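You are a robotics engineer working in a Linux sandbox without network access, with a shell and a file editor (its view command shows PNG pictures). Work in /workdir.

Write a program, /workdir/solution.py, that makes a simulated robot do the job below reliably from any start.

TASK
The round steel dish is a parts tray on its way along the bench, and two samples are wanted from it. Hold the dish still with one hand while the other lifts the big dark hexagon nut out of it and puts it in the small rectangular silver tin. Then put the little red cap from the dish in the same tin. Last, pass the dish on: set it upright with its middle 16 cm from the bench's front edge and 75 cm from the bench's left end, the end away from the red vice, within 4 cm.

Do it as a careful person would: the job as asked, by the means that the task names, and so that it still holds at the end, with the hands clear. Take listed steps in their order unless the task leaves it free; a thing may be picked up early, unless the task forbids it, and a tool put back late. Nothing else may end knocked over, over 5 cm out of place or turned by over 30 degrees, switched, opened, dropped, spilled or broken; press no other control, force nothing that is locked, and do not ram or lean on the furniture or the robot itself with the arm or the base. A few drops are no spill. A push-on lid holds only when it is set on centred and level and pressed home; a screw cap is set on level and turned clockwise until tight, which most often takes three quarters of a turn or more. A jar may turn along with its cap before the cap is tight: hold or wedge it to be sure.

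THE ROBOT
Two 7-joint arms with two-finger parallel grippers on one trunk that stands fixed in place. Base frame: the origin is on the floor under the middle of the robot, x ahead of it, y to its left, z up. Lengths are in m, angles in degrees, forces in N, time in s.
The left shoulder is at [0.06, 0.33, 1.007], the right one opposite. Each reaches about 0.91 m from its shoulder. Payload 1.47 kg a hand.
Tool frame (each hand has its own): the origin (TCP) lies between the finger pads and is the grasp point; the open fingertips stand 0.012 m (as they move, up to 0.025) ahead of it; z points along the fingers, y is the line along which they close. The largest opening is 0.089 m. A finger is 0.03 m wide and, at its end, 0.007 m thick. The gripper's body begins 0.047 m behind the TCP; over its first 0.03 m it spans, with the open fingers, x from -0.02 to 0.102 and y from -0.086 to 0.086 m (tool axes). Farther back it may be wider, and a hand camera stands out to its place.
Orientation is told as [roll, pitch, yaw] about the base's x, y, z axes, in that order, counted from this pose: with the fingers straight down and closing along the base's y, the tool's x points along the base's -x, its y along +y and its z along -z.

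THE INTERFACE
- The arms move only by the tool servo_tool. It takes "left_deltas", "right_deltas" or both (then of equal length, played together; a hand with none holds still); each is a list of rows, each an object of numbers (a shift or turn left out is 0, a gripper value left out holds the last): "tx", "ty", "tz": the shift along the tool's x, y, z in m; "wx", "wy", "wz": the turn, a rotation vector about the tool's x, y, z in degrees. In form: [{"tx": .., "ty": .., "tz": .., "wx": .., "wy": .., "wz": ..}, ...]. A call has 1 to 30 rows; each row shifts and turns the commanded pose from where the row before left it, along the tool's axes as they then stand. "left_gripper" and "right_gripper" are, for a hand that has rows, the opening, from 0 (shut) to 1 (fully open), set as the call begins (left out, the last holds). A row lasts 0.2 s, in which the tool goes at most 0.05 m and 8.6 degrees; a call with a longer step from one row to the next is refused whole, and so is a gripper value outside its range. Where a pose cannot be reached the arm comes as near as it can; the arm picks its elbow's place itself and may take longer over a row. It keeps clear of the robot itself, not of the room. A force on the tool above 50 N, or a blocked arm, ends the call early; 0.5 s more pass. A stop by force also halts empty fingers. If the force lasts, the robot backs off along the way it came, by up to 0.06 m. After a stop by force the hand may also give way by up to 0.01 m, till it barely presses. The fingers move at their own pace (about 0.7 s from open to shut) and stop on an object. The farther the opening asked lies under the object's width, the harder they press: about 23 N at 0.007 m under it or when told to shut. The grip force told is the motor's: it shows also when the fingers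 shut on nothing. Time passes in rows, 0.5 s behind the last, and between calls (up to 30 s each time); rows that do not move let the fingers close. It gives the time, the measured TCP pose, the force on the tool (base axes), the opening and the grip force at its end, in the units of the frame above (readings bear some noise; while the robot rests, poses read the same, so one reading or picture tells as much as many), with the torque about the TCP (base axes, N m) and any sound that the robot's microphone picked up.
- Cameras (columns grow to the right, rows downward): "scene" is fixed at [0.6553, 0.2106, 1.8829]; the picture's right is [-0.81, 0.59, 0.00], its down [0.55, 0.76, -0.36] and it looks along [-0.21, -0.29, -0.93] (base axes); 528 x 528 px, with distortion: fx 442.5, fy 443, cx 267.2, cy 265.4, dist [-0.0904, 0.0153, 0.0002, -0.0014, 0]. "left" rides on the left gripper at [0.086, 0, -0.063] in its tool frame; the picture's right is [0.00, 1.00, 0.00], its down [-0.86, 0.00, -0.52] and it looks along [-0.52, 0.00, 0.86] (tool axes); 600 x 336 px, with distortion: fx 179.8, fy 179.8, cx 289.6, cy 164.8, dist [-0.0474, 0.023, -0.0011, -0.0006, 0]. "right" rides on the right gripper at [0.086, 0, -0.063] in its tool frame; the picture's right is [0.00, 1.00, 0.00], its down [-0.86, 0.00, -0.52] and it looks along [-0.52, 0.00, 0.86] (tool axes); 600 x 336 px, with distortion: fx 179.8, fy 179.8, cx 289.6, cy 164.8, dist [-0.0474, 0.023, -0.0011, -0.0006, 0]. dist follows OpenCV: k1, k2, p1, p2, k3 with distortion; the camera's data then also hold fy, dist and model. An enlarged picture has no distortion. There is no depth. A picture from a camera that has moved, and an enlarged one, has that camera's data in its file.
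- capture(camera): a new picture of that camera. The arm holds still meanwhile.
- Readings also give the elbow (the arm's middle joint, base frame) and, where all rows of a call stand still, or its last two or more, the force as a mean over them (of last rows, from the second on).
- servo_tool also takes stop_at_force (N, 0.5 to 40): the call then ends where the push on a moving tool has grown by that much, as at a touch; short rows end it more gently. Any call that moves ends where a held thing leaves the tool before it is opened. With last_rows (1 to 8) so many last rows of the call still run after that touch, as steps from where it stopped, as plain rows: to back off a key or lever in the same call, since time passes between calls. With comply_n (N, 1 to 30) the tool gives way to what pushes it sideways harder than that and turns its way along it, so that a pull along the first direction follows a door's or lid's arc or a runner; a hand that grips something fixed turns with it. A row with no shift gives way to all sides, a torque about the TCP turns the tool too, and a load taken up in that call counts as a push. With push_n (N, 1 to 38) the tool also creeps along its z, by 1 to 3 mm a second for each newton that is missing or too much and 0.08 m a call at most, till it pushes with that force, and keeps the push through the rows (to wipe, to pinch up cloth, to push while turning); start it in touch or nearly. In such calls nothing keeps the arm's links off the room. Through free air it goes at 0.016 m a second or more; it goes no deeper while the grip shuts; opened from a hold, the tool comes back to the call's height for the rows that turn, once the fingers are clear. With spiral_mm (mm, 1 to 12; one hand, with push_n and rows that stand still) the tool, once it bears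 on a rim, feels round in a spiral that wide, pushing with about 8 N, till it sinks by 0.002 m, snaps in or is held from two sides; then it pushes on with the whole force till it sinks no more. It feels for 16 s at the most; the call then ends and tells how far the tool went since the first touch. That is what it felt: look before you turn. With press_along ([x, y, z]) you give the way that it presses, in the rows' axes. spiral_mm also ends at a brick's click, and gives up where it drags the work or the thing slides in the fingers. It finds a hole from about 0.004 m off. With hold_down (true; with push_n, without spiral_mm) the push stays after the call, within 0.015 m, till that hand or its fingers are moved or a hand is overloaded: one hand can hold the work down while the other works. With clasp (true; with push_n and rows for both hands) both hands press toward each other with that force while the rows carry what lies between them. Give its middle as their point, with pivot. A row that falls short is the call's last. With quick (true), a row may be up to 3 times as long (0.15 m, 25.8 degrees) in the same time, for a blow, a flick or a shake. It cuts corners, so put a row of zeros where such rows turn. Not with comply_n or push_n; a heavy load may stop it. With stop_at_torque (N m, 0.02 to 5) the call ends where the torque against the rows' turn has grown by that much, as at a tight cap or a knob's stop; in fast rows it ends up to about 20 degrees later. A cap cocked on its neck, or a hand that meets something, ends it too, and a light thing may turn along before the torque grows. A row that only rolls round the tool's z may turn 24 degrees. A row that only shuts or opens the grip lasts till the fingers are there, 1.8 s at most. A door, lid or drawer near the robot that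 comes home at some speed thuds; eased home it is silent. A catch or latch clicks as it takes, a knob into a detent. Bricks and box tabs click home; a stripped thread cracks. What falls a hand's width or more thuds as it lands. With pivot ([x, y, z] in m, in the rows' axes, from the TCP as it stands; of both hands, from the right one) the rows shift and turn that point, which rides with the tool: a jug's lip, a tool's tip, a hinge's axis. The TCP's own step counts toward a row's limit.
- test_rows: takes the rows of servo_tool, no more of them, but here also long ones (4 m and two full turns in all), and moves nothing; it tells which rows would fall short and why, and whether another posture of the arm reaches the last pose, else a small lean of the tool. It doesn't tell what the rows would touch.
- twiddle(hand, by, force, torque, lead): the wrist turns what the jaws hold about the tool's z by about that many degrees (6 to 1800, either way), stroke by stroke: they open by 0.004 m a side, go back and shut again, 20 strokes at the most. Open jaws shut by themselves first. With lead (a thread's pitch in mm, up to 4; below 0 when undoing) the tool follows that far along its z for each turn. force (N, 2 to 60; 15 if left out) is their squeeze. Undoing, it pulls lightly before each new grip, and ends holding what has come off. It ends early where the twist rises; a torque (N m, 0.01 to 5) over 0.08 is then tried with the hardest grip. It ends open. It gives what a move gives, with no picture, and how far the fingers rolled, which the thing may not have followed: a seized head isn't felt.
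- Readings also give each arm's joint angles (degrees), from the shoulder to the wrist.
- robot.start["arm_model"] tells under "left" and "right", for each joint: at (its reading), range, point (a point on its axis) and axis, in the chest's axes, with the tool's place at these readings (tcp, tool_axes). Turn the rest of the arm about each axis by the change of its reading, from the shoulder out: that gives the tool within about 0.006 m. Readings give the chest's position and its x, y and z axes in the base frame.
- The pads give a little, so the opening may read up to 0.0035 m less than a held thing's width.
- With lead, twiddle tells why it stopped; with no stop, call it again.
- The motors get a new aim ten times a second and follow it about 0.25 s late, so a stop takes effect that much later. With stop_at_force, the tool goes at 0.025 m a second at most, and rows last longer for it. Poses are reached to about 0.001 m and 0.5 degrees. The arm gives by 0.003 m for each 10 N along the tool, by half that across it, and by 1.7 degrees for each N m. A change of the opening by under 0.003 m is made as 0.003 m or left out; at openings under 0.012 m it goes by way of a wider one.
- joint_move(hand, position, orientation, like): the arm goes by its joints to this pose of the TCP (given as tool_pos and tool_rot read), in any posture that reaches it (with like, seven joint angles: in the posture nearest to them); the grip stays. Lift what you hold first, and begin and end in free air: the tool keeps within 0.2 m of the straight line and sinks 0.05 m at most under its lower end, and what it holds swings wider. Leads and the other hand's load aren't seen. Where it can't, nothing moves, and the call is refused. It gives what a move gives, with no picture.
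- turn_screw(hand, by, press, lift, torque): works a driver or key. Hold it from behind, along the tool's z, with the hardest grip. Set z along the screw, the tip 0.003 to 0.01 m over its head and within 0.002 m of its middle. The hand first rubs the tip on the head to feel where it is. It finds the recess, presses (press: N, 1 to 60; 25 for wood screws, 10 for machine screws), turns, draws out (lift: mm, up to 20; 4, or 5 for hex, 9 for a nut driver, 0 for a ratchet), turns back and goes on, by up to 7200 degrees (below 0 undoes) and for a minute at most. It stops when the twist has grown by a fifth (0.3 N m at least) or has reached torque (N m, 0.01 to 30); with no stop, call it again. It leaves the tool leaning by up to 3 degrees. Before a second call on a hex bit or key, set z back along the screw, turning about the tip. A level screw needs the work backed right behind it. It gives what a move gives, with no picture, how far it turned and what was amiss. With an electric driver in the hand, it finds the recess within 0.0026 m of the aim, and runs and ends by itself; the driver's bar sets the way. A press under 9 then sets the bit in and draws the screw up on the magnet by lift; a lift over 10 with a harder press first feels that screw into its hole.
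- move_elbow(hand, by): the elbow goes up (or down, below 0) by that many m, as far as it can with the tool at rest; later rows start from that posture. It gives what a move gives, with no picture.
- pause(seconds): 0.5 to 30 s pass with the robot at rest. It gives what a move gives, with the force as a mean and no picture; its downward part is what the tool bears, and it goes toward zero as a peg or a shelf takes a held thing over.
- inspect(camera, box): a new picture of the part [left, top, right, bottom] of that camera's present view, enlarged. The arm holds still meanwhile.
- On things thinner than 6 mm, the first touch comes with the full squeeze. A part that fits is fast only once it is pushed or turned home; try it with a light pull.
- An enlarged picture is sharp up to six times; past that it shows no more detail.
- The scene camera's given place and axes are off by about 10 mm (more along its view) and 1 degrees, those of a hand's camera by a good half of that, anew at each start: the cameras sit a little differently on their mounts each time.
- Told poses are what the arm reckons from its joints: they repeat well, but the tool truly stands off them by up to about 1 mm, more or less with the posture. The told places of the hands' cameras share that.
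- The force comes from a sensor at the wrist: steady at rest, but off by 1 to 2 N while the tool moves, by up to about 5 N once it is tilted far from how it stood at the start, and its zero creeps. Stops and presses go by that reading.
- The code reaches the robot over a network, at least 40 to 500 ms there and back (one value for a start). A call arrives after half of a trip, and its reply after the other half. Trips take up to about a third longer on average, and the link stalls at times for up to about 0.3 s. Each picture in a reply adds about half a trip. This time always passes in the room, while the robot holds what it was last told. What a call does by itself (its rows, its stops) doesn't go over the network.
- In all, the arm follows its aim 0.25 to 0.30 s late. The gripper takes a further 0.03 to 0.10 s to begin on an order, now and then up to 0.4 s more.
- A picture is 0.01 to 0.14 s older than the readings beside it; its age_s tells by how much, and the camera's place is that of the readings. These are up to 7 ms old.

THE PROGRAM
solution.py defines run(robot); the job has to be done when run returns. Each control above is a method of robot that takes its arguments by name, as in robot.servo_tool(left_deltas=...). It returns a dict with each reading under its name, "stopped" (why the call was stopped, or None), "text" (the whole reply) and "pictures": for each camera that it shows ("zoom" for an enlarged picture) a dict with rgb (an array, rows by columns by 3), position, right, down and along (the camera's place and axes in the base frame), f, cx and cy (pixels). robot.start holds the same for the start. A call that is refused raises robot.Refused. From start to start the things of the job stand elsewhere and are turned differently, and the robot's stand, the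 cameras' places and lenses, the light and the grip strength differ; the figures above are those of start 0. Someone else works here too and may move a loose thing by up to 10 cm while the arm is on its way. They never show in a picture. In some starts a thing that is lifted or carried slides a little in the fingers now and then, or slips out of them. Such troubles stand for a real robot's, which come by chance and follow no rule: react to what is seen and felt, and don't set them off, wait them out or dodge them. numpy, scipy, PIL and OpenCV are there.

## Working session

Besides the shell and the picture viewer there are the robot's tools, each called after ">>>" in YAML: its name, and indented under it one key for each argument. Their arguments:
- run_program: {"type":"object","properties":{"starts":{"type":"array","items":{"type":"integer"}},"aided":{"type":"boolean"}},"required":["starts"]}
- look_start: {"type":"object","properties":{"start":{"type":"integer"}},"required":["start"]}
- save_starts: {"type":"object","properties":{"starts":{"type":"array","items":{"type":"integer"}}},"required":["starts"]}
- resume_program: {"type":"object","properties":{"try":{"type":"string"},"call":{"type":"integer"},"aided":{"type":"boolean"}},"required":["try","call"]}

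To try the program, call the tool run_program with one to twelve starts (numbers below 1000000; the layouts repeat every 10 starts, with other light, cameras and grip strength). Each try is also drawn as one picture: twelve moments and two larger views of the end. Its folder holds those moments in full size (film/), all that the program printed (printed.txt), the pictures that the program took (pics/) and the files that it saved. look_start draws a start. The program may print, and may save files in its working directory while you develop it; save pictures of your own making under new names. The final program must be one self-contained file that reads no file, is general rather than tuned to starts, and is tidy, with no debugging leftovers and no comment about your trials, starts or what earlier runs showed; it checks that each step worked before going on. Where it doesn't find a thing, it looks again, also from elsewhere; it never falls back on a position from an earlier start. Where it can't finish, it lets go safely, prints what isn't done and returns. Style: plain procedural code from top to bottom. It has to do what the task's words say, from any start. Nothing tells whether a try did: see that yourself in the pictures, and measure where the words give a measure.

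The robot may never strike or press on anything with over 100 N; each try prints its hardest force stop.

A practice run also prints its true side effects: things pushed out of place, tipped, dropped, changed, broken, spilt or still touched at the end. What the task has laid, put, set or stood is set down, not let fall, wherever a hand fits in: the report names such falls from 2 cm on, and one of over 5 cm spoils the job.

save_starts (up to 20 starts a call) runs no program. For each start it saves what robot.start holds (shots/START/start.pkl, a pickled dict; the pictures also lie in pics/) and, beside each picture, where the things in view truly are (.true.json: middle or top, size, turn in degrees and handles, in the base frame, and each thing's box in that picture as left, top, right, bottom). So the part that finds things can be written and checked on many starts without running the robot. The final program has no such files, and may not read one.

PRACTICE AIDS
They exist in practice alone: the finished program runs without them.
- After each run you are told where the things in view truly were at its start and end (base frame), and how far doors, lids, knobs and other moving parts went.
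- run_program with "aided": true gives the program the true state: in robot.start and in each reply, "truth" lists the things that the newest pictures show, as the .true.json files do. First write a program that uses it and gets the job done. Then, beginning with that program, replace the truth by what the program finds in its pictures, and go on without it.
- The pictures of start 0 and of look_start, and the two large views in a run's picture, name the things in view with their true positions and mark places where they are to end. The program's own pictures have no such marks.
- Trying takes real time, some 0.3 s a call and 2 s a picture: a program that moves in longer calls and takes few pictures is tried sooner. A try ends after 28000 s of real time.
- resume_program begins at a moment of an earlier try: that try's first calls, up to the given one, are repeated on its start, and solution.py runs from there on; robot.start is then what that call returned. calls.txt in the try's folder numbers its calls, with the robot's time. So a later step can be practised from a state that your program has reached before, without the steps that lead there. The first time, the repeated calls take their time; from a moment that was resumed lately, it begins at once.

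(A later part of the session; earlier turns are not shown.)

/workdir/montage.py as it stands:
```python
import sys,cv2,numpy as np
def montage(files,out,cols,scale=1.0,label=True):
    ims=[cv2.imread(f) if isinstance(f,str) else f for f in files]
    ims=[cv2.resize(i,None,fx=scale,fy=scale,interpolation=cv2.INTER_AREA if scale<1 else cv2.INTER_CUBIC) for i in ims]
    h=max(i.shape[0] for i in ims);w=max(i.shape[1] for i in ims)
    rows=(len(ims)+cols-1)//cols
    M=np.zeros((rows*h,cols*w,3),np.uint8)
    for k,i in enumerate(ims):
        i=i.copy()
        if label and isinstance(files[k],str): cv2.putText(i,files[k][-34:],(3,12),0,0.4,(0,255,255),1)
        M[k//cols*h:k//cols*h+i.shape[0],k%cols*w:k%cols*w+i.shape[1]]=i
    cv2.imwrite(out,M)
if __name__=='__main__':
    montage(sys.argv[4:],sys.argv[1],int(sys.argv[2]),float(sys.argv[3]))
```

>>> run_program:
  starts: [211,3154,988]
  aided: true

```text
start 211: the program ran to its end; ended at 195 s after 97 calls; force stops 0; side effects: none; picture: runs/020_start211/film.png
truly, at the start (base frame, m): steel parts dish middle [0.68, -0.1, 0.951], turned -90.0 degrees; head nut middle [0.688, -0.112, 0.954], turned -90.0 degrees; small rocker cover middle [0.609, -0.501, 0.95], turned 114.0 degrees; dust cap middle [0.655, -0.08, 0.951], turned -90.0 degrees; workbench front edge top [0.645, -0.05, 0.93], turned -90.0 degrees
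truly, at the end (base frame, m): steel parts dish middle [0.682, 0.137, 0.951], turned -90.0 degrees; head nut middle [0.629, -0.494, 0.944], turned -157.0 degrees; small rocker cover middle [0.609, -0.501, 0.95], turned 114.0 degrees; dust cap middle [0.592, -0.509, 0.941], turned -40.0 degrees; workbench front edge top [0.645, -0.05, 0.93], turned -90.0 degrees; spanner drawer middle [0.671, -0.385, 0.8], slid to 0.0 (shut 0.0, open 0.34)
truly, parts that move: spanner drawer slides from 0 (shut) to 340 (open) mm: 0 at the start, 0 to 0 on the way, 0 at the end; gauge plunger slides from 0 (shut) to 10 (open) mm: 2 at the start, 2 to 2 on the way, 2 at the end; lamp switch turns from -12 (shut) to 12 (open) degrees: 12 at the start, 12 to 12 on the way, 12 at the end; socket drawer slides from 0 (shut) to 340 (open) mm: 0 at the start, 0 to 0 on the way, 0 at the end
Done: the nut and the cap are in the tin, and the dish is passed on.

start 3154: the program ran to its end; ended at 173 s after 94 calls; force stops 0; side effects: none; picture: runs/020_start3154/film.png
truly, at the start (base frame, m): steel parts dish middle [0.68, -0.05, 0.951], turned -90.0 degrees; head nut middle [0.688, -0.062, 0.954], turned -90.0 degrees; small rocker cover middle [0.73, -0.514, 0.95], turned 25.0 degrees; dust cap middle [0.655, -0.03, 0.951], turned -90.0 degrees; workbench front edge top [0.645, 0.0, 0.93], turned -90.0 degrees
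truly, at the end (base frame, m): steel parts dish middle [0.683, 0.186, 0.951], turned -92.0 degrees; head nut middle [0.741, -0.532, 0.944], turned -175.0 degrees; small rocker cover middle [0.73, -0.514, 0.95], turned 25.0 degrees; dust cap middle [0.722, -0.498, 0.941], turned -140.0 degrees; workbench front edge top [0.645, 0.0, 0.93], turned -90.0 degrees; spanner drawer middle [0.672, -0.335, 0.8], slid to 0.0 (shut 0.0, open 0.34); wire brush middle [0.821, 0.29, 0.948], turned -87.0 degrees
truly, parts that move: spanner drawer slides from 0 (shut) to 340 (open) mm: 0 at the start, 0 to 0 on the way, 0 at the end; gauge plunger slides from 0 (shut) to 10 (open) mm: 2 at the start, 2 to 2 on the way, 2 at the end; socket drawer slides from 0 (shut) to 340 (open) mm: 0 at the start, 0 to 0 on the way, 0 at the end
Done: the nut and the cap are in the tin, and the dish is passed on.

start 988: the program ran to its end; ended at 198 s after 107 calls; force stops 0; side effects: none; picture: runs/020_start988/film.png
truly, at the start (base frame, m): steel parts dish middle [0.58, -0.05, 0.951], turned -90.0 degrees; head nut middle [0.588, -0.062, 0.954], turned -90.0 degrees; small rocker cover middle [0.589, -0.459, 0.95], turned 153.0 degrees; dust cap middle [0.555, -0.03, 0.951], turned -90.0 degrees; workbench front edge top [0.545, 0.0, 0.93], turned -90.0 degrees
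truly, at the end (base frame, m): steel parts dish middle [0.582, 0.187, 0.951], turned -91.0 degrees; head nut middle [0.578, -0.483, 0.944], turned -125.0 degrees; small rocker cover middle [0.589, -0.46, 0.95], turned 153.0 degrees; dust cap middle [0.595, -0.446, 0.941], turned 5.0 degrees; workbench front edge top [0.545, 0.0, 0.93], turned -90.0 degrees; wire brush middle [0.721, 0.29, 0.948], turned -87.0 degrees; spanner drawer middle [0.571, -0.335, 0.8], slid to 0.0 (shut 0.0, open 0.34); rubber mallet middle [0.745, -0.05, 0.959], turned -86.0 degrees; inlet valve middle [0.775, -0.48, 1.024], turned -90.0 degrees
truly, parts that move: spanner drawer slides from 0 (shut) to 340 (open) mm: 0 at the start, 0 to 0 on the way, 0 at the end; gauge plunger slides from 0 (shut) to 10 (open) mm: 2 at the start, 2 to 2 on the way, 2 at the end; lamp switch turns from -12 (shut) to 12 (open) degrees: 12 at the start, 12 to 12 on the way, 12 at the end; socket drawer slides from 0 (shut) to 340 (open) mm: 0 at the start, 0 to 0 on the way, 0 at the end
Done: the nut and the cap are in the tin, and the dish is passed on.
```

```bash
cd /workdir && head -24 runs/020_start211/log.txt | sed -E 's/ J [^|]*\|//' | grep -v glide | cut -c1-160; grep see runs/020_start211/log.txt; cd runs/019_start211/pics && python3 ../../../montage.py /workdir/my/a.png 4 0.66 005_left.png 006_right.png 008_left.png 009_right.png 012_left.png 013_right.png 015_left.png 016_right.png 019_left.png 020_right.png 023_left.png 024_right.png 027_left.png 041_right.png 048_right.png 055_right.png; for f in 013_right 020_right 027_left 041_right 048_right; do cut -c1-60 $f.json; echo; done
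```

```text
border 0.67 (array([5.20001142e-01, 2.61796065e-04, 9.32000000e-01]), -0.5)
mount left -4.4 1.0 0.2 0.16 -0.40 -0.10 0.9294 1193
mount right -3.6 -1.0 11.0 -0.30 0.06 -0.27 0.9291 1256
border 0.70 (array([0.52174645, 0.20025418, 0.92923856]), 0.0)
border 0.85 (array([0.58174645, 0.888     , 0.92923856]), -90.0)
goal [0.68174645 0.138      0.92923856]
  see tin #12 0.608 -0.496 0.929 24.0 180 bench 0.84 ok err -1 5 tilt 0
  see tin #13 0.609 -0.501 0.929 24.0 180 bench 0.88 ok err -0 0 tilt 0
  see tin #12 0.608 -0.496 0.929 24.0 180 bench 0.84 ok err -1 5 tilt 0
  see tin #13 0.609 -0.501 0.929 24.0 180 bench 0.88 ok err -0 0 tilt 0
  see dish #13 0.680 -0.100 0.929 0.0 1 bench 0.76 ok err -0 0 tilt 0
  see dish #14 0.680 -0.100 0.929 0.0 1 bench 0.86 ok err -0 0 tilt 0
  see dish #15 0.680 -0.100 0.929 0.0 1 bench 0.87 ok err -0 0 tilt 0
  see nut #16 0.687 -0.112 0.943 0.0 60 dish 0.81 ok err -1 0 tilt 0
  see dish #17 0.680 -0.100 0.929 0.0 1 bench 0.86 ok err -0 0 tilt 0
  see cap #17 0.655 -0.079 0.943 0.0 15 dish 1.00 ok err -0 1 tilt 0
  see dish #18 0.682 -0.100 0.929 0.0 1 bench 0.77 ok err 2 0 tilt 0
  see nut #20 0.685 -0.115 0.943 57.0 60 dish 0.86 ok err 1 -1 tilt 1
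  see tin #21 0.610 -0.502 0.929 24.0 180 bench 0.66 ok err 1 -1 tilt 0
  see tin #22 0.609 -0.500 0.929 24.0 180 bench 0.85 ok err -0 1 tilt 0
  see nut #23 0.628 -0.494 0.933 54.0 60 tin 0.85 ok err -1 -0 tilt 0
  see cap #24 0.653 -0.080 0.943 0.0 15 dish 1.00 ok err -0 1 tilt 0
  see tin #25 0.609 -0.502 0.929 24.0 180 bench 0.90 ok err -0 -1 tilt 0
  see tin #26 0.610 -0.502 0.929 24.0 180 bench 0.88 ok err 1 -1 tilt 0
  see cap #26 0.592 -0.509 0.933 0.0 15 tin 1.00 ok err 0 0 tilt 0
  see dish #27 0.678 -0.101 0.929 0.0 1 bench 0.83 ok err 1 1 tilt 0
  see dish #28 0.692 -0.030 0.929 0.0 1 bench 0.84 ok err 1 -1 tilt 0
  see dish #29 0.692 -0.029 0.929 0.0 1 bench 0.89 ok err 1 0 tilt 0
  see dish #30 0.690 -0.029 0.929 0.0 1 bench 0.72 ok err -1 0 tilt 0
  see dish #31 0.682 0.137 0.929 0.0 1 bench 0.86 ok err 0 0 tilt 0
{"position": [0.6444, -0.3284, 1.1868], "right": [-0.9755, 0

{"position": [0.5182, -0.334, 1.1438], "right": [0.172, -0.9

{"position": [0.5641, 0.6945, 1.2355], "right": [0.9407, -0.

{"position": [0.6424, -0.2967, 1.1895], "right": [0.994, 0.1

{"position": [0.6456, -0.3137, 1.1916], "right": [0.9988, 0.
```

View /workdir/my/a.png

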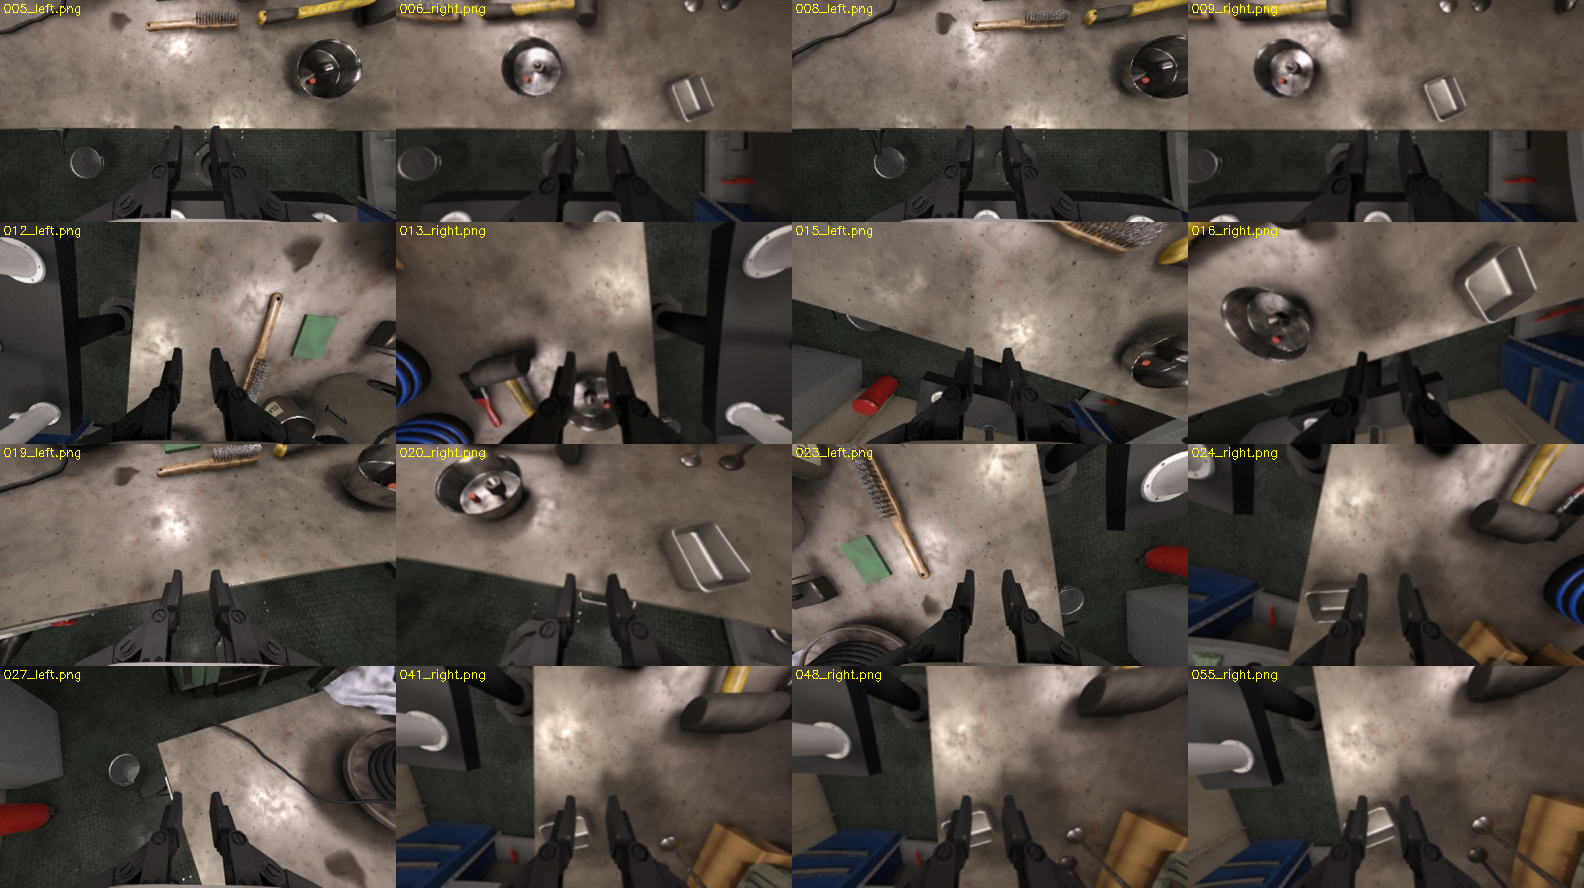

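```bash
cd /workdir && cat build.sh && wc -l p*.py && cat p1_head.py p4_move.py
```

```text
cd /workdir
if [ "$1" = final ]; then cat p1_head.py p2_vision.py p3_things.py p4_move.py p5_job.py | grep -v 'DBG(' > solution.py
else cat p1_head.py p2_vision.py p3_things.py p4_move.py p5_job.py $2 dev_tail.py > solution.py; fi
python3 -m py_compile solution.py; wc -l solution.py
  193 p1_head.py
  165 p2_vision.py
  122 p3_things.py
  253 p4_move.py
  418 p5_job.py
   52 plan0.py
 1203 total
"""Take the nut and the red cap from the steel dish into the tin, then pass the dish on.

The hand cameras are first calibrated on the bench top, and the bench's height, front edge
and left end are measured. Things are found by their outlines in pictures that are redrawn
as plan views. The left hand holds the dish by its wall, the right hand moves the samples.
Lengths are in m and angles in degrees, in the base frame unless said otherwise.
"""
import contextlib
import functools
import itertools

import cv2
import numpy as np
from scipy.optimize import least_squares
from scipy.spatial import cKDTree
from scipy.spatial.distance import cdist
from scipy.spatial.transform import Rotation

# Where the dish is to go.
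FROM_FRONT_EDGE, FROM_LEFT_END = 0.16, 0.75

# The things; heights count from the surface that each stands on.
DISH_RADIUS, DISH_HEIGHT = 0.0745, 0.042
DISH_FLOOR_RADIUS, DISH_FLOOR, DISH_FLARE = 0.061, 0.014, 20.0
TIN_HALF, TIN_CORNER, TIN_HEIGHT, TIN_FLOOR = np.array([0.0525, 0.04]), 0.012, 0.04, 0.004
NUT_WIDTH, NUT_HEIGHT, NUT_BORE = 0.03, 0.02, 0.0095
CAP_WIDTH, CAP_HEIGHT = 0.015, 0.013
VESSELS, SAMPLES = ("dish", "tin"), ("nut", "cap")
FLOORS = {"bench": 0.0, "dish": DISH_FLOOR, "tin": TIN_FLOOR}

# The robot.
HANDS = ("left", "right")
SIDE = {"left": 1, "right": -1}
SHOULDER = {"left": np.array([0.06, 0.33, 1.007]), "right": np.array([0.06, -0.33, 1.007])}
ARM_LENGTH, WRIST_BACK, WRIST_ASIDE = 0.645, 0.247, 0.076
PLAIN_POSTURE = [0.0, -40.0, 0.0, 130.0, 0.0, 70.0, 0.0]  # joint angles, elbow up
FULL_OPENING, FINGER_TIP, FINGER_HALF = 0.089, 0.0245, 0.015
CAMERA = np.array([0.086, 0.0, -0.063])
SIGHT = np.array([-0.309, 0.0, 0.951])  # a line of sight clear of the fingers, tool axes
FINGERS_DOWN = np.diag([-1.0, 1.0, -1.0])
UP = np.array([0.0, 0.0, 1.0])

# The way of working.
HOVER = 0.05  # a hand takes its last look this far short of a grasp
TRAVEL_HEIGHT = 0.1  # of the TCP over the bench, when the hand is empty
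CARRY_HEIGHT = DISH_HEIGHT + 0.01  # of a sample's underside over the bench
DISH_LIFT = 0.012
TAKE_PLAY, RELEASE_PLAY, WALL_OPENING = 0.014, 0.007, 0.028
TIP_HEIGHT = {"nut": 0.002, "cap": 0.0005}  # of the fingertips over a sample's underside
ATTEMPTS = 10


# ---------------------------------------------------------------- geometry

def wrap(angle):
    return (angle + 180.0) % 360.0 - 180.0


def toward(azimuth):
    """The level unit vector (or vectors) of an azimuth."""
    a = np.radians(azimuth)
    return np.stack([np.cos(a), np.sin(a), np.zeros_like(a)], axis=-1)


def azimuth_of(vector):
    return float(np.degrees(np.arctan2(vector[1], vector[0])))


def about_z(angle):
    return np.column_stack([toward(angle), toward(angle + 90.0), UP])


def at_height(point, z):
    return np.array([point[0], point[1], z])


def apart(a, b):
    """The distance between two points in plan."""
    return float(np.hypot(a[0] - b[0], a[1] - b[1]))


def circle(radius):
    """An outline: points and their outward normals."""
    normals = toward(np.arange(0.0, 360.0, 3.0))
    return radius * normals, normals


def hexagon(width):
    sides = np.repeat(np.arange(0.0, 360.0, 60.0), 20)
    along = np.tile(np.linspace(-0.25, 0.25, 20), 6)[:, None]
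    return width * (toward(sides) / 2 + along * toward(sides + 90.0)), toward(sides)


def rounded_box(half, corner):
    points, normals = [], []
    for side in range(4):
        ahead, aside = half[side % 2] - corner, half[1 - side % 2] - corner
        straight = [(s, 0.0) for s in np.arange(0.001 - aside, aside, 0.002)]
        bent = [(aside, a) for a in np.linspace(0.0, 90.0, round(corner / 0.0013))]
        for s, bend in straight + bent:
            normals.append(toward(90.0 * side + bend))
            points.append(about_z(90.0 * side) @ [ahead, s, 0.0] + corner * normals[-1])
    return np.array(points), np.array(normals)


def joined(*outlines):
    return tuple(np.vstack(parts) for parts in zip(*outlines))


def nut_on_a_flat():
    """The upper edges of the nut when it stands on a flat; heights count from its top."""
    side = NUT_WIDTH / np.sqrt(3.0)
    points, normals = joined(*(rounded_box([NUT_HEIGHT / 2, y], 0.0) for y in (side / 2, side)))
    points[:, 2] = np.minimum(side / 2 - np.abs(points[:, 1]), 0.0) * np.sqrt(3.0)
    return points, normals


# How each thing can stand: its outline at the height "level", the turn after which it looks
# the same, its width between the fingers, and the least score at which it counts as seen.
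STANCES = {
    "dish": [dict(outline=circle(DISH_RADIUS), level=DISH_HEIGHT, period=1, least=0.6)],
    "tin": [dict(outline=rounded_box(TIN_HALF - 0.001, TIN_CORNER), level=TIN_HEIGHT,
                 period=180, least=0.72)],
    "nut": [dict(outline=joined(hexagon(NUT_WIDTH), circle(NUT_BORE)), level=NUT_HEIGHT,
                 period=60, width=NUT_WIDTH, least=0.62),
            dict(outline=nut_on_a_flat(), level=NUT_WIDTH,
                 period=180, width=NUT_HEIGHT, least=0.65)],
    "cap": [dict(outline=circle(CAP_WIDTH / 2), level=CAP_HEIGHT * 0.6, period=15,
                 width=CAP_WIDTH, least=0.75)],
}


# ---------------------------------------------------------------- the hands' shape and reach

def attitude(azimuth, lean=0.0, tip=0.0):
    """Tool axes with the camera's side toward azimuth, raised by lean and tipped sideways."""
    turn = Rotation.from_euler("ZXY", [azimuth + 180.0, tip, lean], degrees=True)
    return turn.as_matrix() @ FINGERS_DOWN


def heading(hand, place):
    return azimuth_of(place - SHOULDER[hand])


def attitude_angles(hand, pose):
    """Azimuth, lean and tip of a pose, the azimuth counted within the wrist's one turn."""
    turn, tip, lean = Rotation.from_matrix(pose[1] @ FINGERS_DOWN).as_euler("ZXY", degrees=True)
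    ahead = heading(hand, pose[0])
    return np.array([ahead + wrap(turn - 180.0 - ahead), lean, tip])


def shifted(pose, by):
    return pose[0] + by, pose[1]


def between(hand, start, end, steps):
    """The poses on the straight way from start to end, both included."""
    first, last = attitude_angles(hand, start), attitude_angles(hand, end)
    return [(start[0] + (end[0] - start[0]) * t, attitude(*(first + (last - first) * t)))
            for t in np.linspace(0.0, 1.0, steps + 1)]


def hand_balls(pose, opening):
    """The hand as balls, the camera's last: their centres and radii."""
    balls = []
    for s in (-1, 1):
        balls += [[x, s * (opening / 2 + 0.0035), z, 0.004] for x in (-0.0115, 0.0, 0.0115)
                  for z in (0.021, 0.013, 0.005, -0.003, -0.011)]
        balls += [[x, s * (opening / 2 + 0.007), z, 0.006] for x in (-0.004, 0.004)
                  for z in (0.008, -0.002, -0.012)]
        balls += [[0, s * (0.012 + opening * 0.5), -0.024, 0.013],
                  [0, s * (0.026 + opening * 0.44), -0.032 - opening * 0.15, 0.014],
                  [0, s * (0.040 + opening * 0.38), -0.040 - opening * 0.3, 0.015]]
    for z, radius in ((-0.067, 0.026), (-0.09, 0.03), (-0.115, 0.034), (-0.14, 0.038)):
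        balls += [[0, s * (0.056 - radius), z, radius] for s in (-1, 0, 1)]
    balls += [[0, 0, z, 0.046] for z in (-0.18, -0.22, -0.26)]
    balls += [[-0.042, 0, -0.1, 0.028], [0.06, 0, -0.105, 0.012], [0.09, 0, -0.076, 0.022]]
    balls = np.array(balls)
    return pose[0] + balls[:, :3] @ pose[1].T, balls[:, 3]


def hands_gap(one, other):
    return float((cdist(one[0], other[0]) - one[1][:, None] - other[1]).min())


def spare_reach(hand, pose):
    """How much farther the arm could stretch; below zero also where the wrist's turn ends."""
    x, y, z = pose[1].T @ (SHOULDER[hand] - pose[0]) + [0.0, 0.0, WRIST_BACK]
    if abs(azimuth_of((x, y))) < 30.0:
        return -1.0
    return float(ARM_LENGTH - np.hypot(np.hypot(x, y) - WRIST_ASIDE, z))


# ---------------------------------------------------------------- moving

def pose_of(job, hand):
    turn = Rotation.from_euler("xyz", job["reading"][hand + "_tool_rot"], degrees=True)
    return np.array(job["reading"][hand + "_tool_pos"], float), turn.as_matrix() @ FINGERS_DOWN


def balls_of(job, hand):
    return hand_balls(pose_of(job, hand), job["reading"][hand + "_width"])


def other(hand):
    return "right" if hand == "left" else "left"


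def row(start, end):
    shift = start[1].T @ (end[0] - start[0])
    turn = Rotation.from_matrix(start[1].T @ end[1]).as_rotvec(degrees=True)
    return dict(zip(("tx", "ty", "tz", "wx", "wy", "wz"), map(float, [*shift, *turn])))


def glide(job, targets, pace=0.04, **limits):
    """Move hands straight to their poses, by pace a row. False if the move was stopped."""
    steps = 1
    for hand, end in targets.items():
        start = pose_of(job, hand)
        turn = np.abs(attitude_angles(hand, end) - attitude_angles(hand, start)).sum()
        steps = max(steps, int(np.linalg.norm(end[0] - start[0]) / pace) + 1, int(turn / 8.0) + 1)
    rows = {}
    for hand, end in targets.items():
        way = between(hand, pose_of(job, hand), end, steps)
        rows[hand + "_deltas"] = [row(a, b) for a, b in zip(way, way[1:] + way[-1:])]
    for first in range(0, steps + 1, 30):
        part = {key: value[first:first + 30] for key, value in rows.items()}
        job["reading"] = job["robot"].servo_tool(**part, **limits)
        if job["reading"]["stopped"]:
            DBG('glide', job, targets)
            return False
    DBG('glide', job, targets)
    return True


def short_of(job, hand, pose):
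    return float(np.linalg.norm(pose_of(job, hand)[0] - pose[0]))


def is_at(job, hand, pose, tolerance):
    turn = Rotation.from_matrix(pose_of(job, hand)[1].T @ pose[1]).magnitude()
    return short_of(job, hand, pose) < tolerance and np.degrees(turn) < 2.0


def settle(job, hand, pose):
    """Make up what is missing to a pose. True if the hand is then there."""
    for tolerance in (0.002, 0.003, 0.005):
        if is_at(job, hand, pose, tolerance):
            return True
        glide(job, {hand: pose}, pace=0.02)
    return False


def way_round(job, hand, start, end):
    """The stations from start to end, stepping aside to turn where the other hand is near."""
    blocker, opening = balls_of(job, other(hand)), job["reading"][hand + "_width"]

    def gap(poses):
        return min(hands_gap(hand_balls(pose, opening), blocker) for pose in poses)

    wanted = min(0.03, gap([start, end]) - 0.004)
    for aside in (0.0, 0.06, 0.12, 0.18):
        step = np.array([-0.3, SIDE[hand], 0.0]) * aside
        stations = [shifted(pose, step) for pose in (start, end) if aside and gap([pose]) < 0.12]
        stations.append(end)
        legs = zip([start] + stations, stations)
        if all(gap(between(hand, a, b, 12)) >= wanted for a, b in legs):
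            break
    return stations


def travel(job, hand, pose):
    """Take an empty hand to a pose, over the things on the bench. True if it got there."""
    start, end = (shifted(p, UP * max(0.0, job["bench"] + TRAVEL_HEIGHT - p[0][2]))
                  for p in (pose_of(job, hand), pose))
    for station in [start] + way_round(job, hand, start, end) + [pose]:
        if not (is_at(job, hand, station, 0.008) or glide(job, {hand: station})):
            return False
    return settle(job, hand, pose)


def set_fingers(job, hand, opening):
    job["shut"][hand] = opening == 0.0
    job["reading"] = job["robot"].servo_tool(**{
        hand + "_deltas": [{"tx": 0.0}] * 4, hand + "_gripper": float(opening / FULL_OPENING)})


def is_gripping(job, hand):
    """Whether the fingers are told to shut and something keeps them apart."""
    return job["shut"][hand] and job["reading"][hand + "_width"] > 0.002


def park(job, hand):
    """Take a hand up and back to its own side, and there undo any twist of the upper arm."""
    place = np.array([0.42, 0.3 * SIDE[hand], job["bench"] + 0.2])
    parked = travel(job, hand, (place, attitude(0.0, 20.0)))
    if parked and abs(job["reading"][hand + "_joint angles"][2]) > 45.0:
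        with contextlib.suppress(job["robot"].Refused):
            job["reading"] = job["robot"].joint_move(
                hand=hand, position=job["reading"][hand + "_tool_pos"],
                orientation=job["reading"][hand + "_tool_rot"], like=PLAIN_POSTURE)
        DBG('unwound', hand, job['reading'][hand + '_joint angles'], job['reading']['time'], job['reading']['stopped'])


def reach(job, hand, pose):
    """Travel to a pose; if the arm falls short of it, once more from its plain posture."""
    if travel(job, hand, pose):
        return True
    park(job, hand)
    return travel(job, hand, pose)


# ---------------------------------------------------------------- choosing poses

def sight_pose(target, distance, azimuth, lean):
    """The pose from which the hand's camera has the target in free view at that distance."""
    axes = attitude(azimuth, lean)
    return target - axes @ (CAMERA + SIGHT * distance), axes


def grip_pose(point, azimuth, lean, tip=0.0, across=None):
    """The pose that brings the fingertips' lower corners down to the level of a point.

    The point is then between the fingers, by across from the middle of their width.
    """
    axes, slant = attitude(azimuth, lean, tip), np.sin(np.radians(lean))
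    across = -0.012 * slant if across is None else across
    rise = FINGER_HALF * abs(slant) + across * slant
    down = attitude(azimuth, 0.0, tip)[:, 2]
    return point - axes @ [across, 0.0, FINGER_TIP] - down * rise, axes


def shortfall(value, least, ample):
    """A cost that is nil where a margin is ample, 1 where it just does, and endless below."""
    return np.inf if value < least else (max(0.0, ample - value) / (ample - least)) ** 2


def clearances(tree, centres, radii):
    """The gap between each ball and the obstacles in a tree."""
    return tree.query(centres, distance_upper_bound=0.06)[0] - radii


def off_heading(hand, pose):
    """How far the hand is turned from straight ahead of its shoulder."""
    return attitude_angles(hand, pose)[0] - heading(hand, pose[0])


def cheapest_first(options):
    return sorted((o for o in options if np.isfinite(o["cost"])), key=lambda o: o["cost"])


def sample_grasps(job, name):
    """The right hand's ways to take a sample and to get it into the tin at the same lean."""
    thing, tin, options = job[name], job["tin"]["foot"], []
    tree = obstacles(job, name)
    for lean in range(-30, 46, 5):
        at_tin = max(spare_reach("right", grip_pose(tin + UP * CARRY_HEIGHT, azimuth, lean))
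                     for azimuth in heading("right", tin) + np.array([35.0, 130.0]))
        # Where room is scarce: less play, or a grip by a corner that is low enough.
        corners = [across for across in (-0.01, 0.01) if lean * np.sign(across) <= 10]
        for turn, play, across in itertools.product(range(90, 450, thing["period"]),
                                                    (TAKE_PLAY, 0.008), [None] + corners):
            azimuth, opening = thing["turn"] + turn, thing["width"] + play
            pose = grip_pose(thing["foot"] + UP * TIP_HEIGHT[name], azimuth, lean, across=across)
            cost = (shortfall(spare_reach("right", shifted(pose, UP * HOVER)), 0.005, 0.045)
                    + shortfall(at_tin, 0.0, 0.04) + 0.3 * (play < TAKE_PLAY) + 0.6 * bool(across)
                    + ((lean - 5) / 35) ** 2 + (off_heading("right", pose) / 300) ** 2)
            if np.isfinite(cost):
                centres, radii = hand_balls(pose, opening)
                swept = (np.vstack([centres + UP * z for z in np.linspace(0.0, HOVER, 8)]),
                         np.tile(radii, 8))
                gaps = clearances(tree, *swept)
                cost += min(shortfall(gaps.min(), -0.002, 0.005), 4.0) + 0.1 * (gaps < 0).sum()
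                sight = np.linspace(thing["foot"] + UP * thing["level"],
                                    pose[0] + UP * HOVER + pose[1] @ CAMERA, 50)
                hidden = clearances(tree, sight, 0.004).min() < 0
                failures = sum(abs(wrap(azimuth - failed)) < 25 for failed in job["failed"][name])
                options.append(dict(cost=cost + 0.8 * hidden + 0.4 * failures, pose=pose,
                                    azimuth=azimuth, opening=opening, swept=swept, hidden=hidden))
    return cheapest_first(options)


def wall_grasps(job, destination):
    """The left hand's ways to take the dish by its flared wall and have it at destination."""
    dish, options = job["dish"]["foot"], []
    tree = obstacles(job, "dish")
    for bearing, side, lean in itertools.product(range(50, 201, 10), (-1, 1), (-15, 0, 15, 30)):
        azimuth, tip = bearing - 90.0 * side, DISH_FLARE * side
        back = -attitude(azimuth, 0.0, tip)[:, 2]
        rim = dish + toward(bearing) * (DISH_RADIUS - 0.002) + UP * DISH_HEIGHT
        pose = grip_pose(rim - back * 0.022, azimuth, lean, tip)
        cost = (shortfall(clearances(tree, *hand_balls(pose, WALL_OPENING)).min(), -0.002, 0.006)
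                + shortfall(spare_reach("left", shifted(pose, back * HOVER)), 0.003, 0.05)
                + shortfall(spare_reach("left", shifted(pose, destination - dish)), 0.003, 0.05)
                + (lean / 50) ** 2 + (off_heading("left", pose) / 300) ** 2)
        options.append(dict(cost=cost, pose=pose, back=back, balls=hand_balls(pose, 0.006)))
    return cheapest_first(options)


def beside(grasps, balls):
    """Those of the grasps that leave room for the other hand, with its nearness in their cost."""
    return cheapest_first(
        dict(grasp, cost=grasp["cost"] + shortfall(hands_gap(grasp["swept"], balls), 0.006, 0.026))
        for grasp in grasps)


def holding_grasp(job):
    """The hold on the dish that best leaves the nut free for the other hand, or None."""
    takes, pairs = sample_grasps(job, "nut")[:60], []
    for hold in wall_grasps(job, job["dish"]["foot"])[:60]:
        pairs += [dict(hold, cost=hold["cost"] + take["cost"])
                  for take in beside(takes, hold["balls"])[:1]]
    return min(pairs, key=lambda pair: pair["cost"], default=None)


def place_in_tin(job, name, blocked):
    """A pose, unlike those found blocked, for setting the sample down in the tin, or None."""
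    thing, tin, taken, options = job[name], job["tin"], job["taken"], []
    tree = obstacles(job, name)
    azimuth, lean, _ = attitude_angles("right", taken)
    body = surface_points(name, thing)[::29]
    centres, radii = hand_balls(taken, thing["width"])
    centres, radii = np.vstack([centres, body]) - thing["foot"], np.r_[radii, np.zeros(len(body))]
    low = centres[:, 2] - radii < TIN_HEIGHT + 0.008
    centres, radii = centres[low], radii[low]
    spots = level_grid(tin["foot"] + UP * TIN_FLOOR, 0.03, 0.015, 0.0025, tin["turn"])
    spots = spots[:, ::2].reshape(-1, 3)
    # The nut goes toward one end, to leave room for the cap.
    off_end = np.abs(np.abs((spots - tin["foot"]) @ toward(tin["turn"])) - 0.02)
    crowding = 50 * off_end * (name == "nut" and not blocked)
    for swing in range(-140, 141, 10):
        turned = heading("right", tin["foot"]) + swing
        turn = about_z(turned - azimuth)
        gaps = clearances(tree, spots[:, None] + centres @ turn.T, radii).min(axis=1)
        costs = [4 * shortfall(gap, -0.006, 0.012) for gap in gaps] + crowding
        foot = spots[costs.argmin()]
        pose = foot + turn @ (taken[0] - thing["foot"]), attitude(turned, lean)
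        cost = (costs.min() + (swing / 300) ** 2 + ((turned - azimuth) / 500) ** 2
                + sum(abs(off_heading("right", tried) - swing) < 25 for tried in blocked)
                + shortfall(spare_reach("right", shifted(pose, UP * CARRY_HEIGHT)), -0.005, 0.035))
        options.append(dict(cost=cost, pose=pose))
    best = min(options, key=lambda option: option["cost"])
    DBG('place', name, best)
    return best["pose"] if np.isfinite(best["cost"]) else None
```

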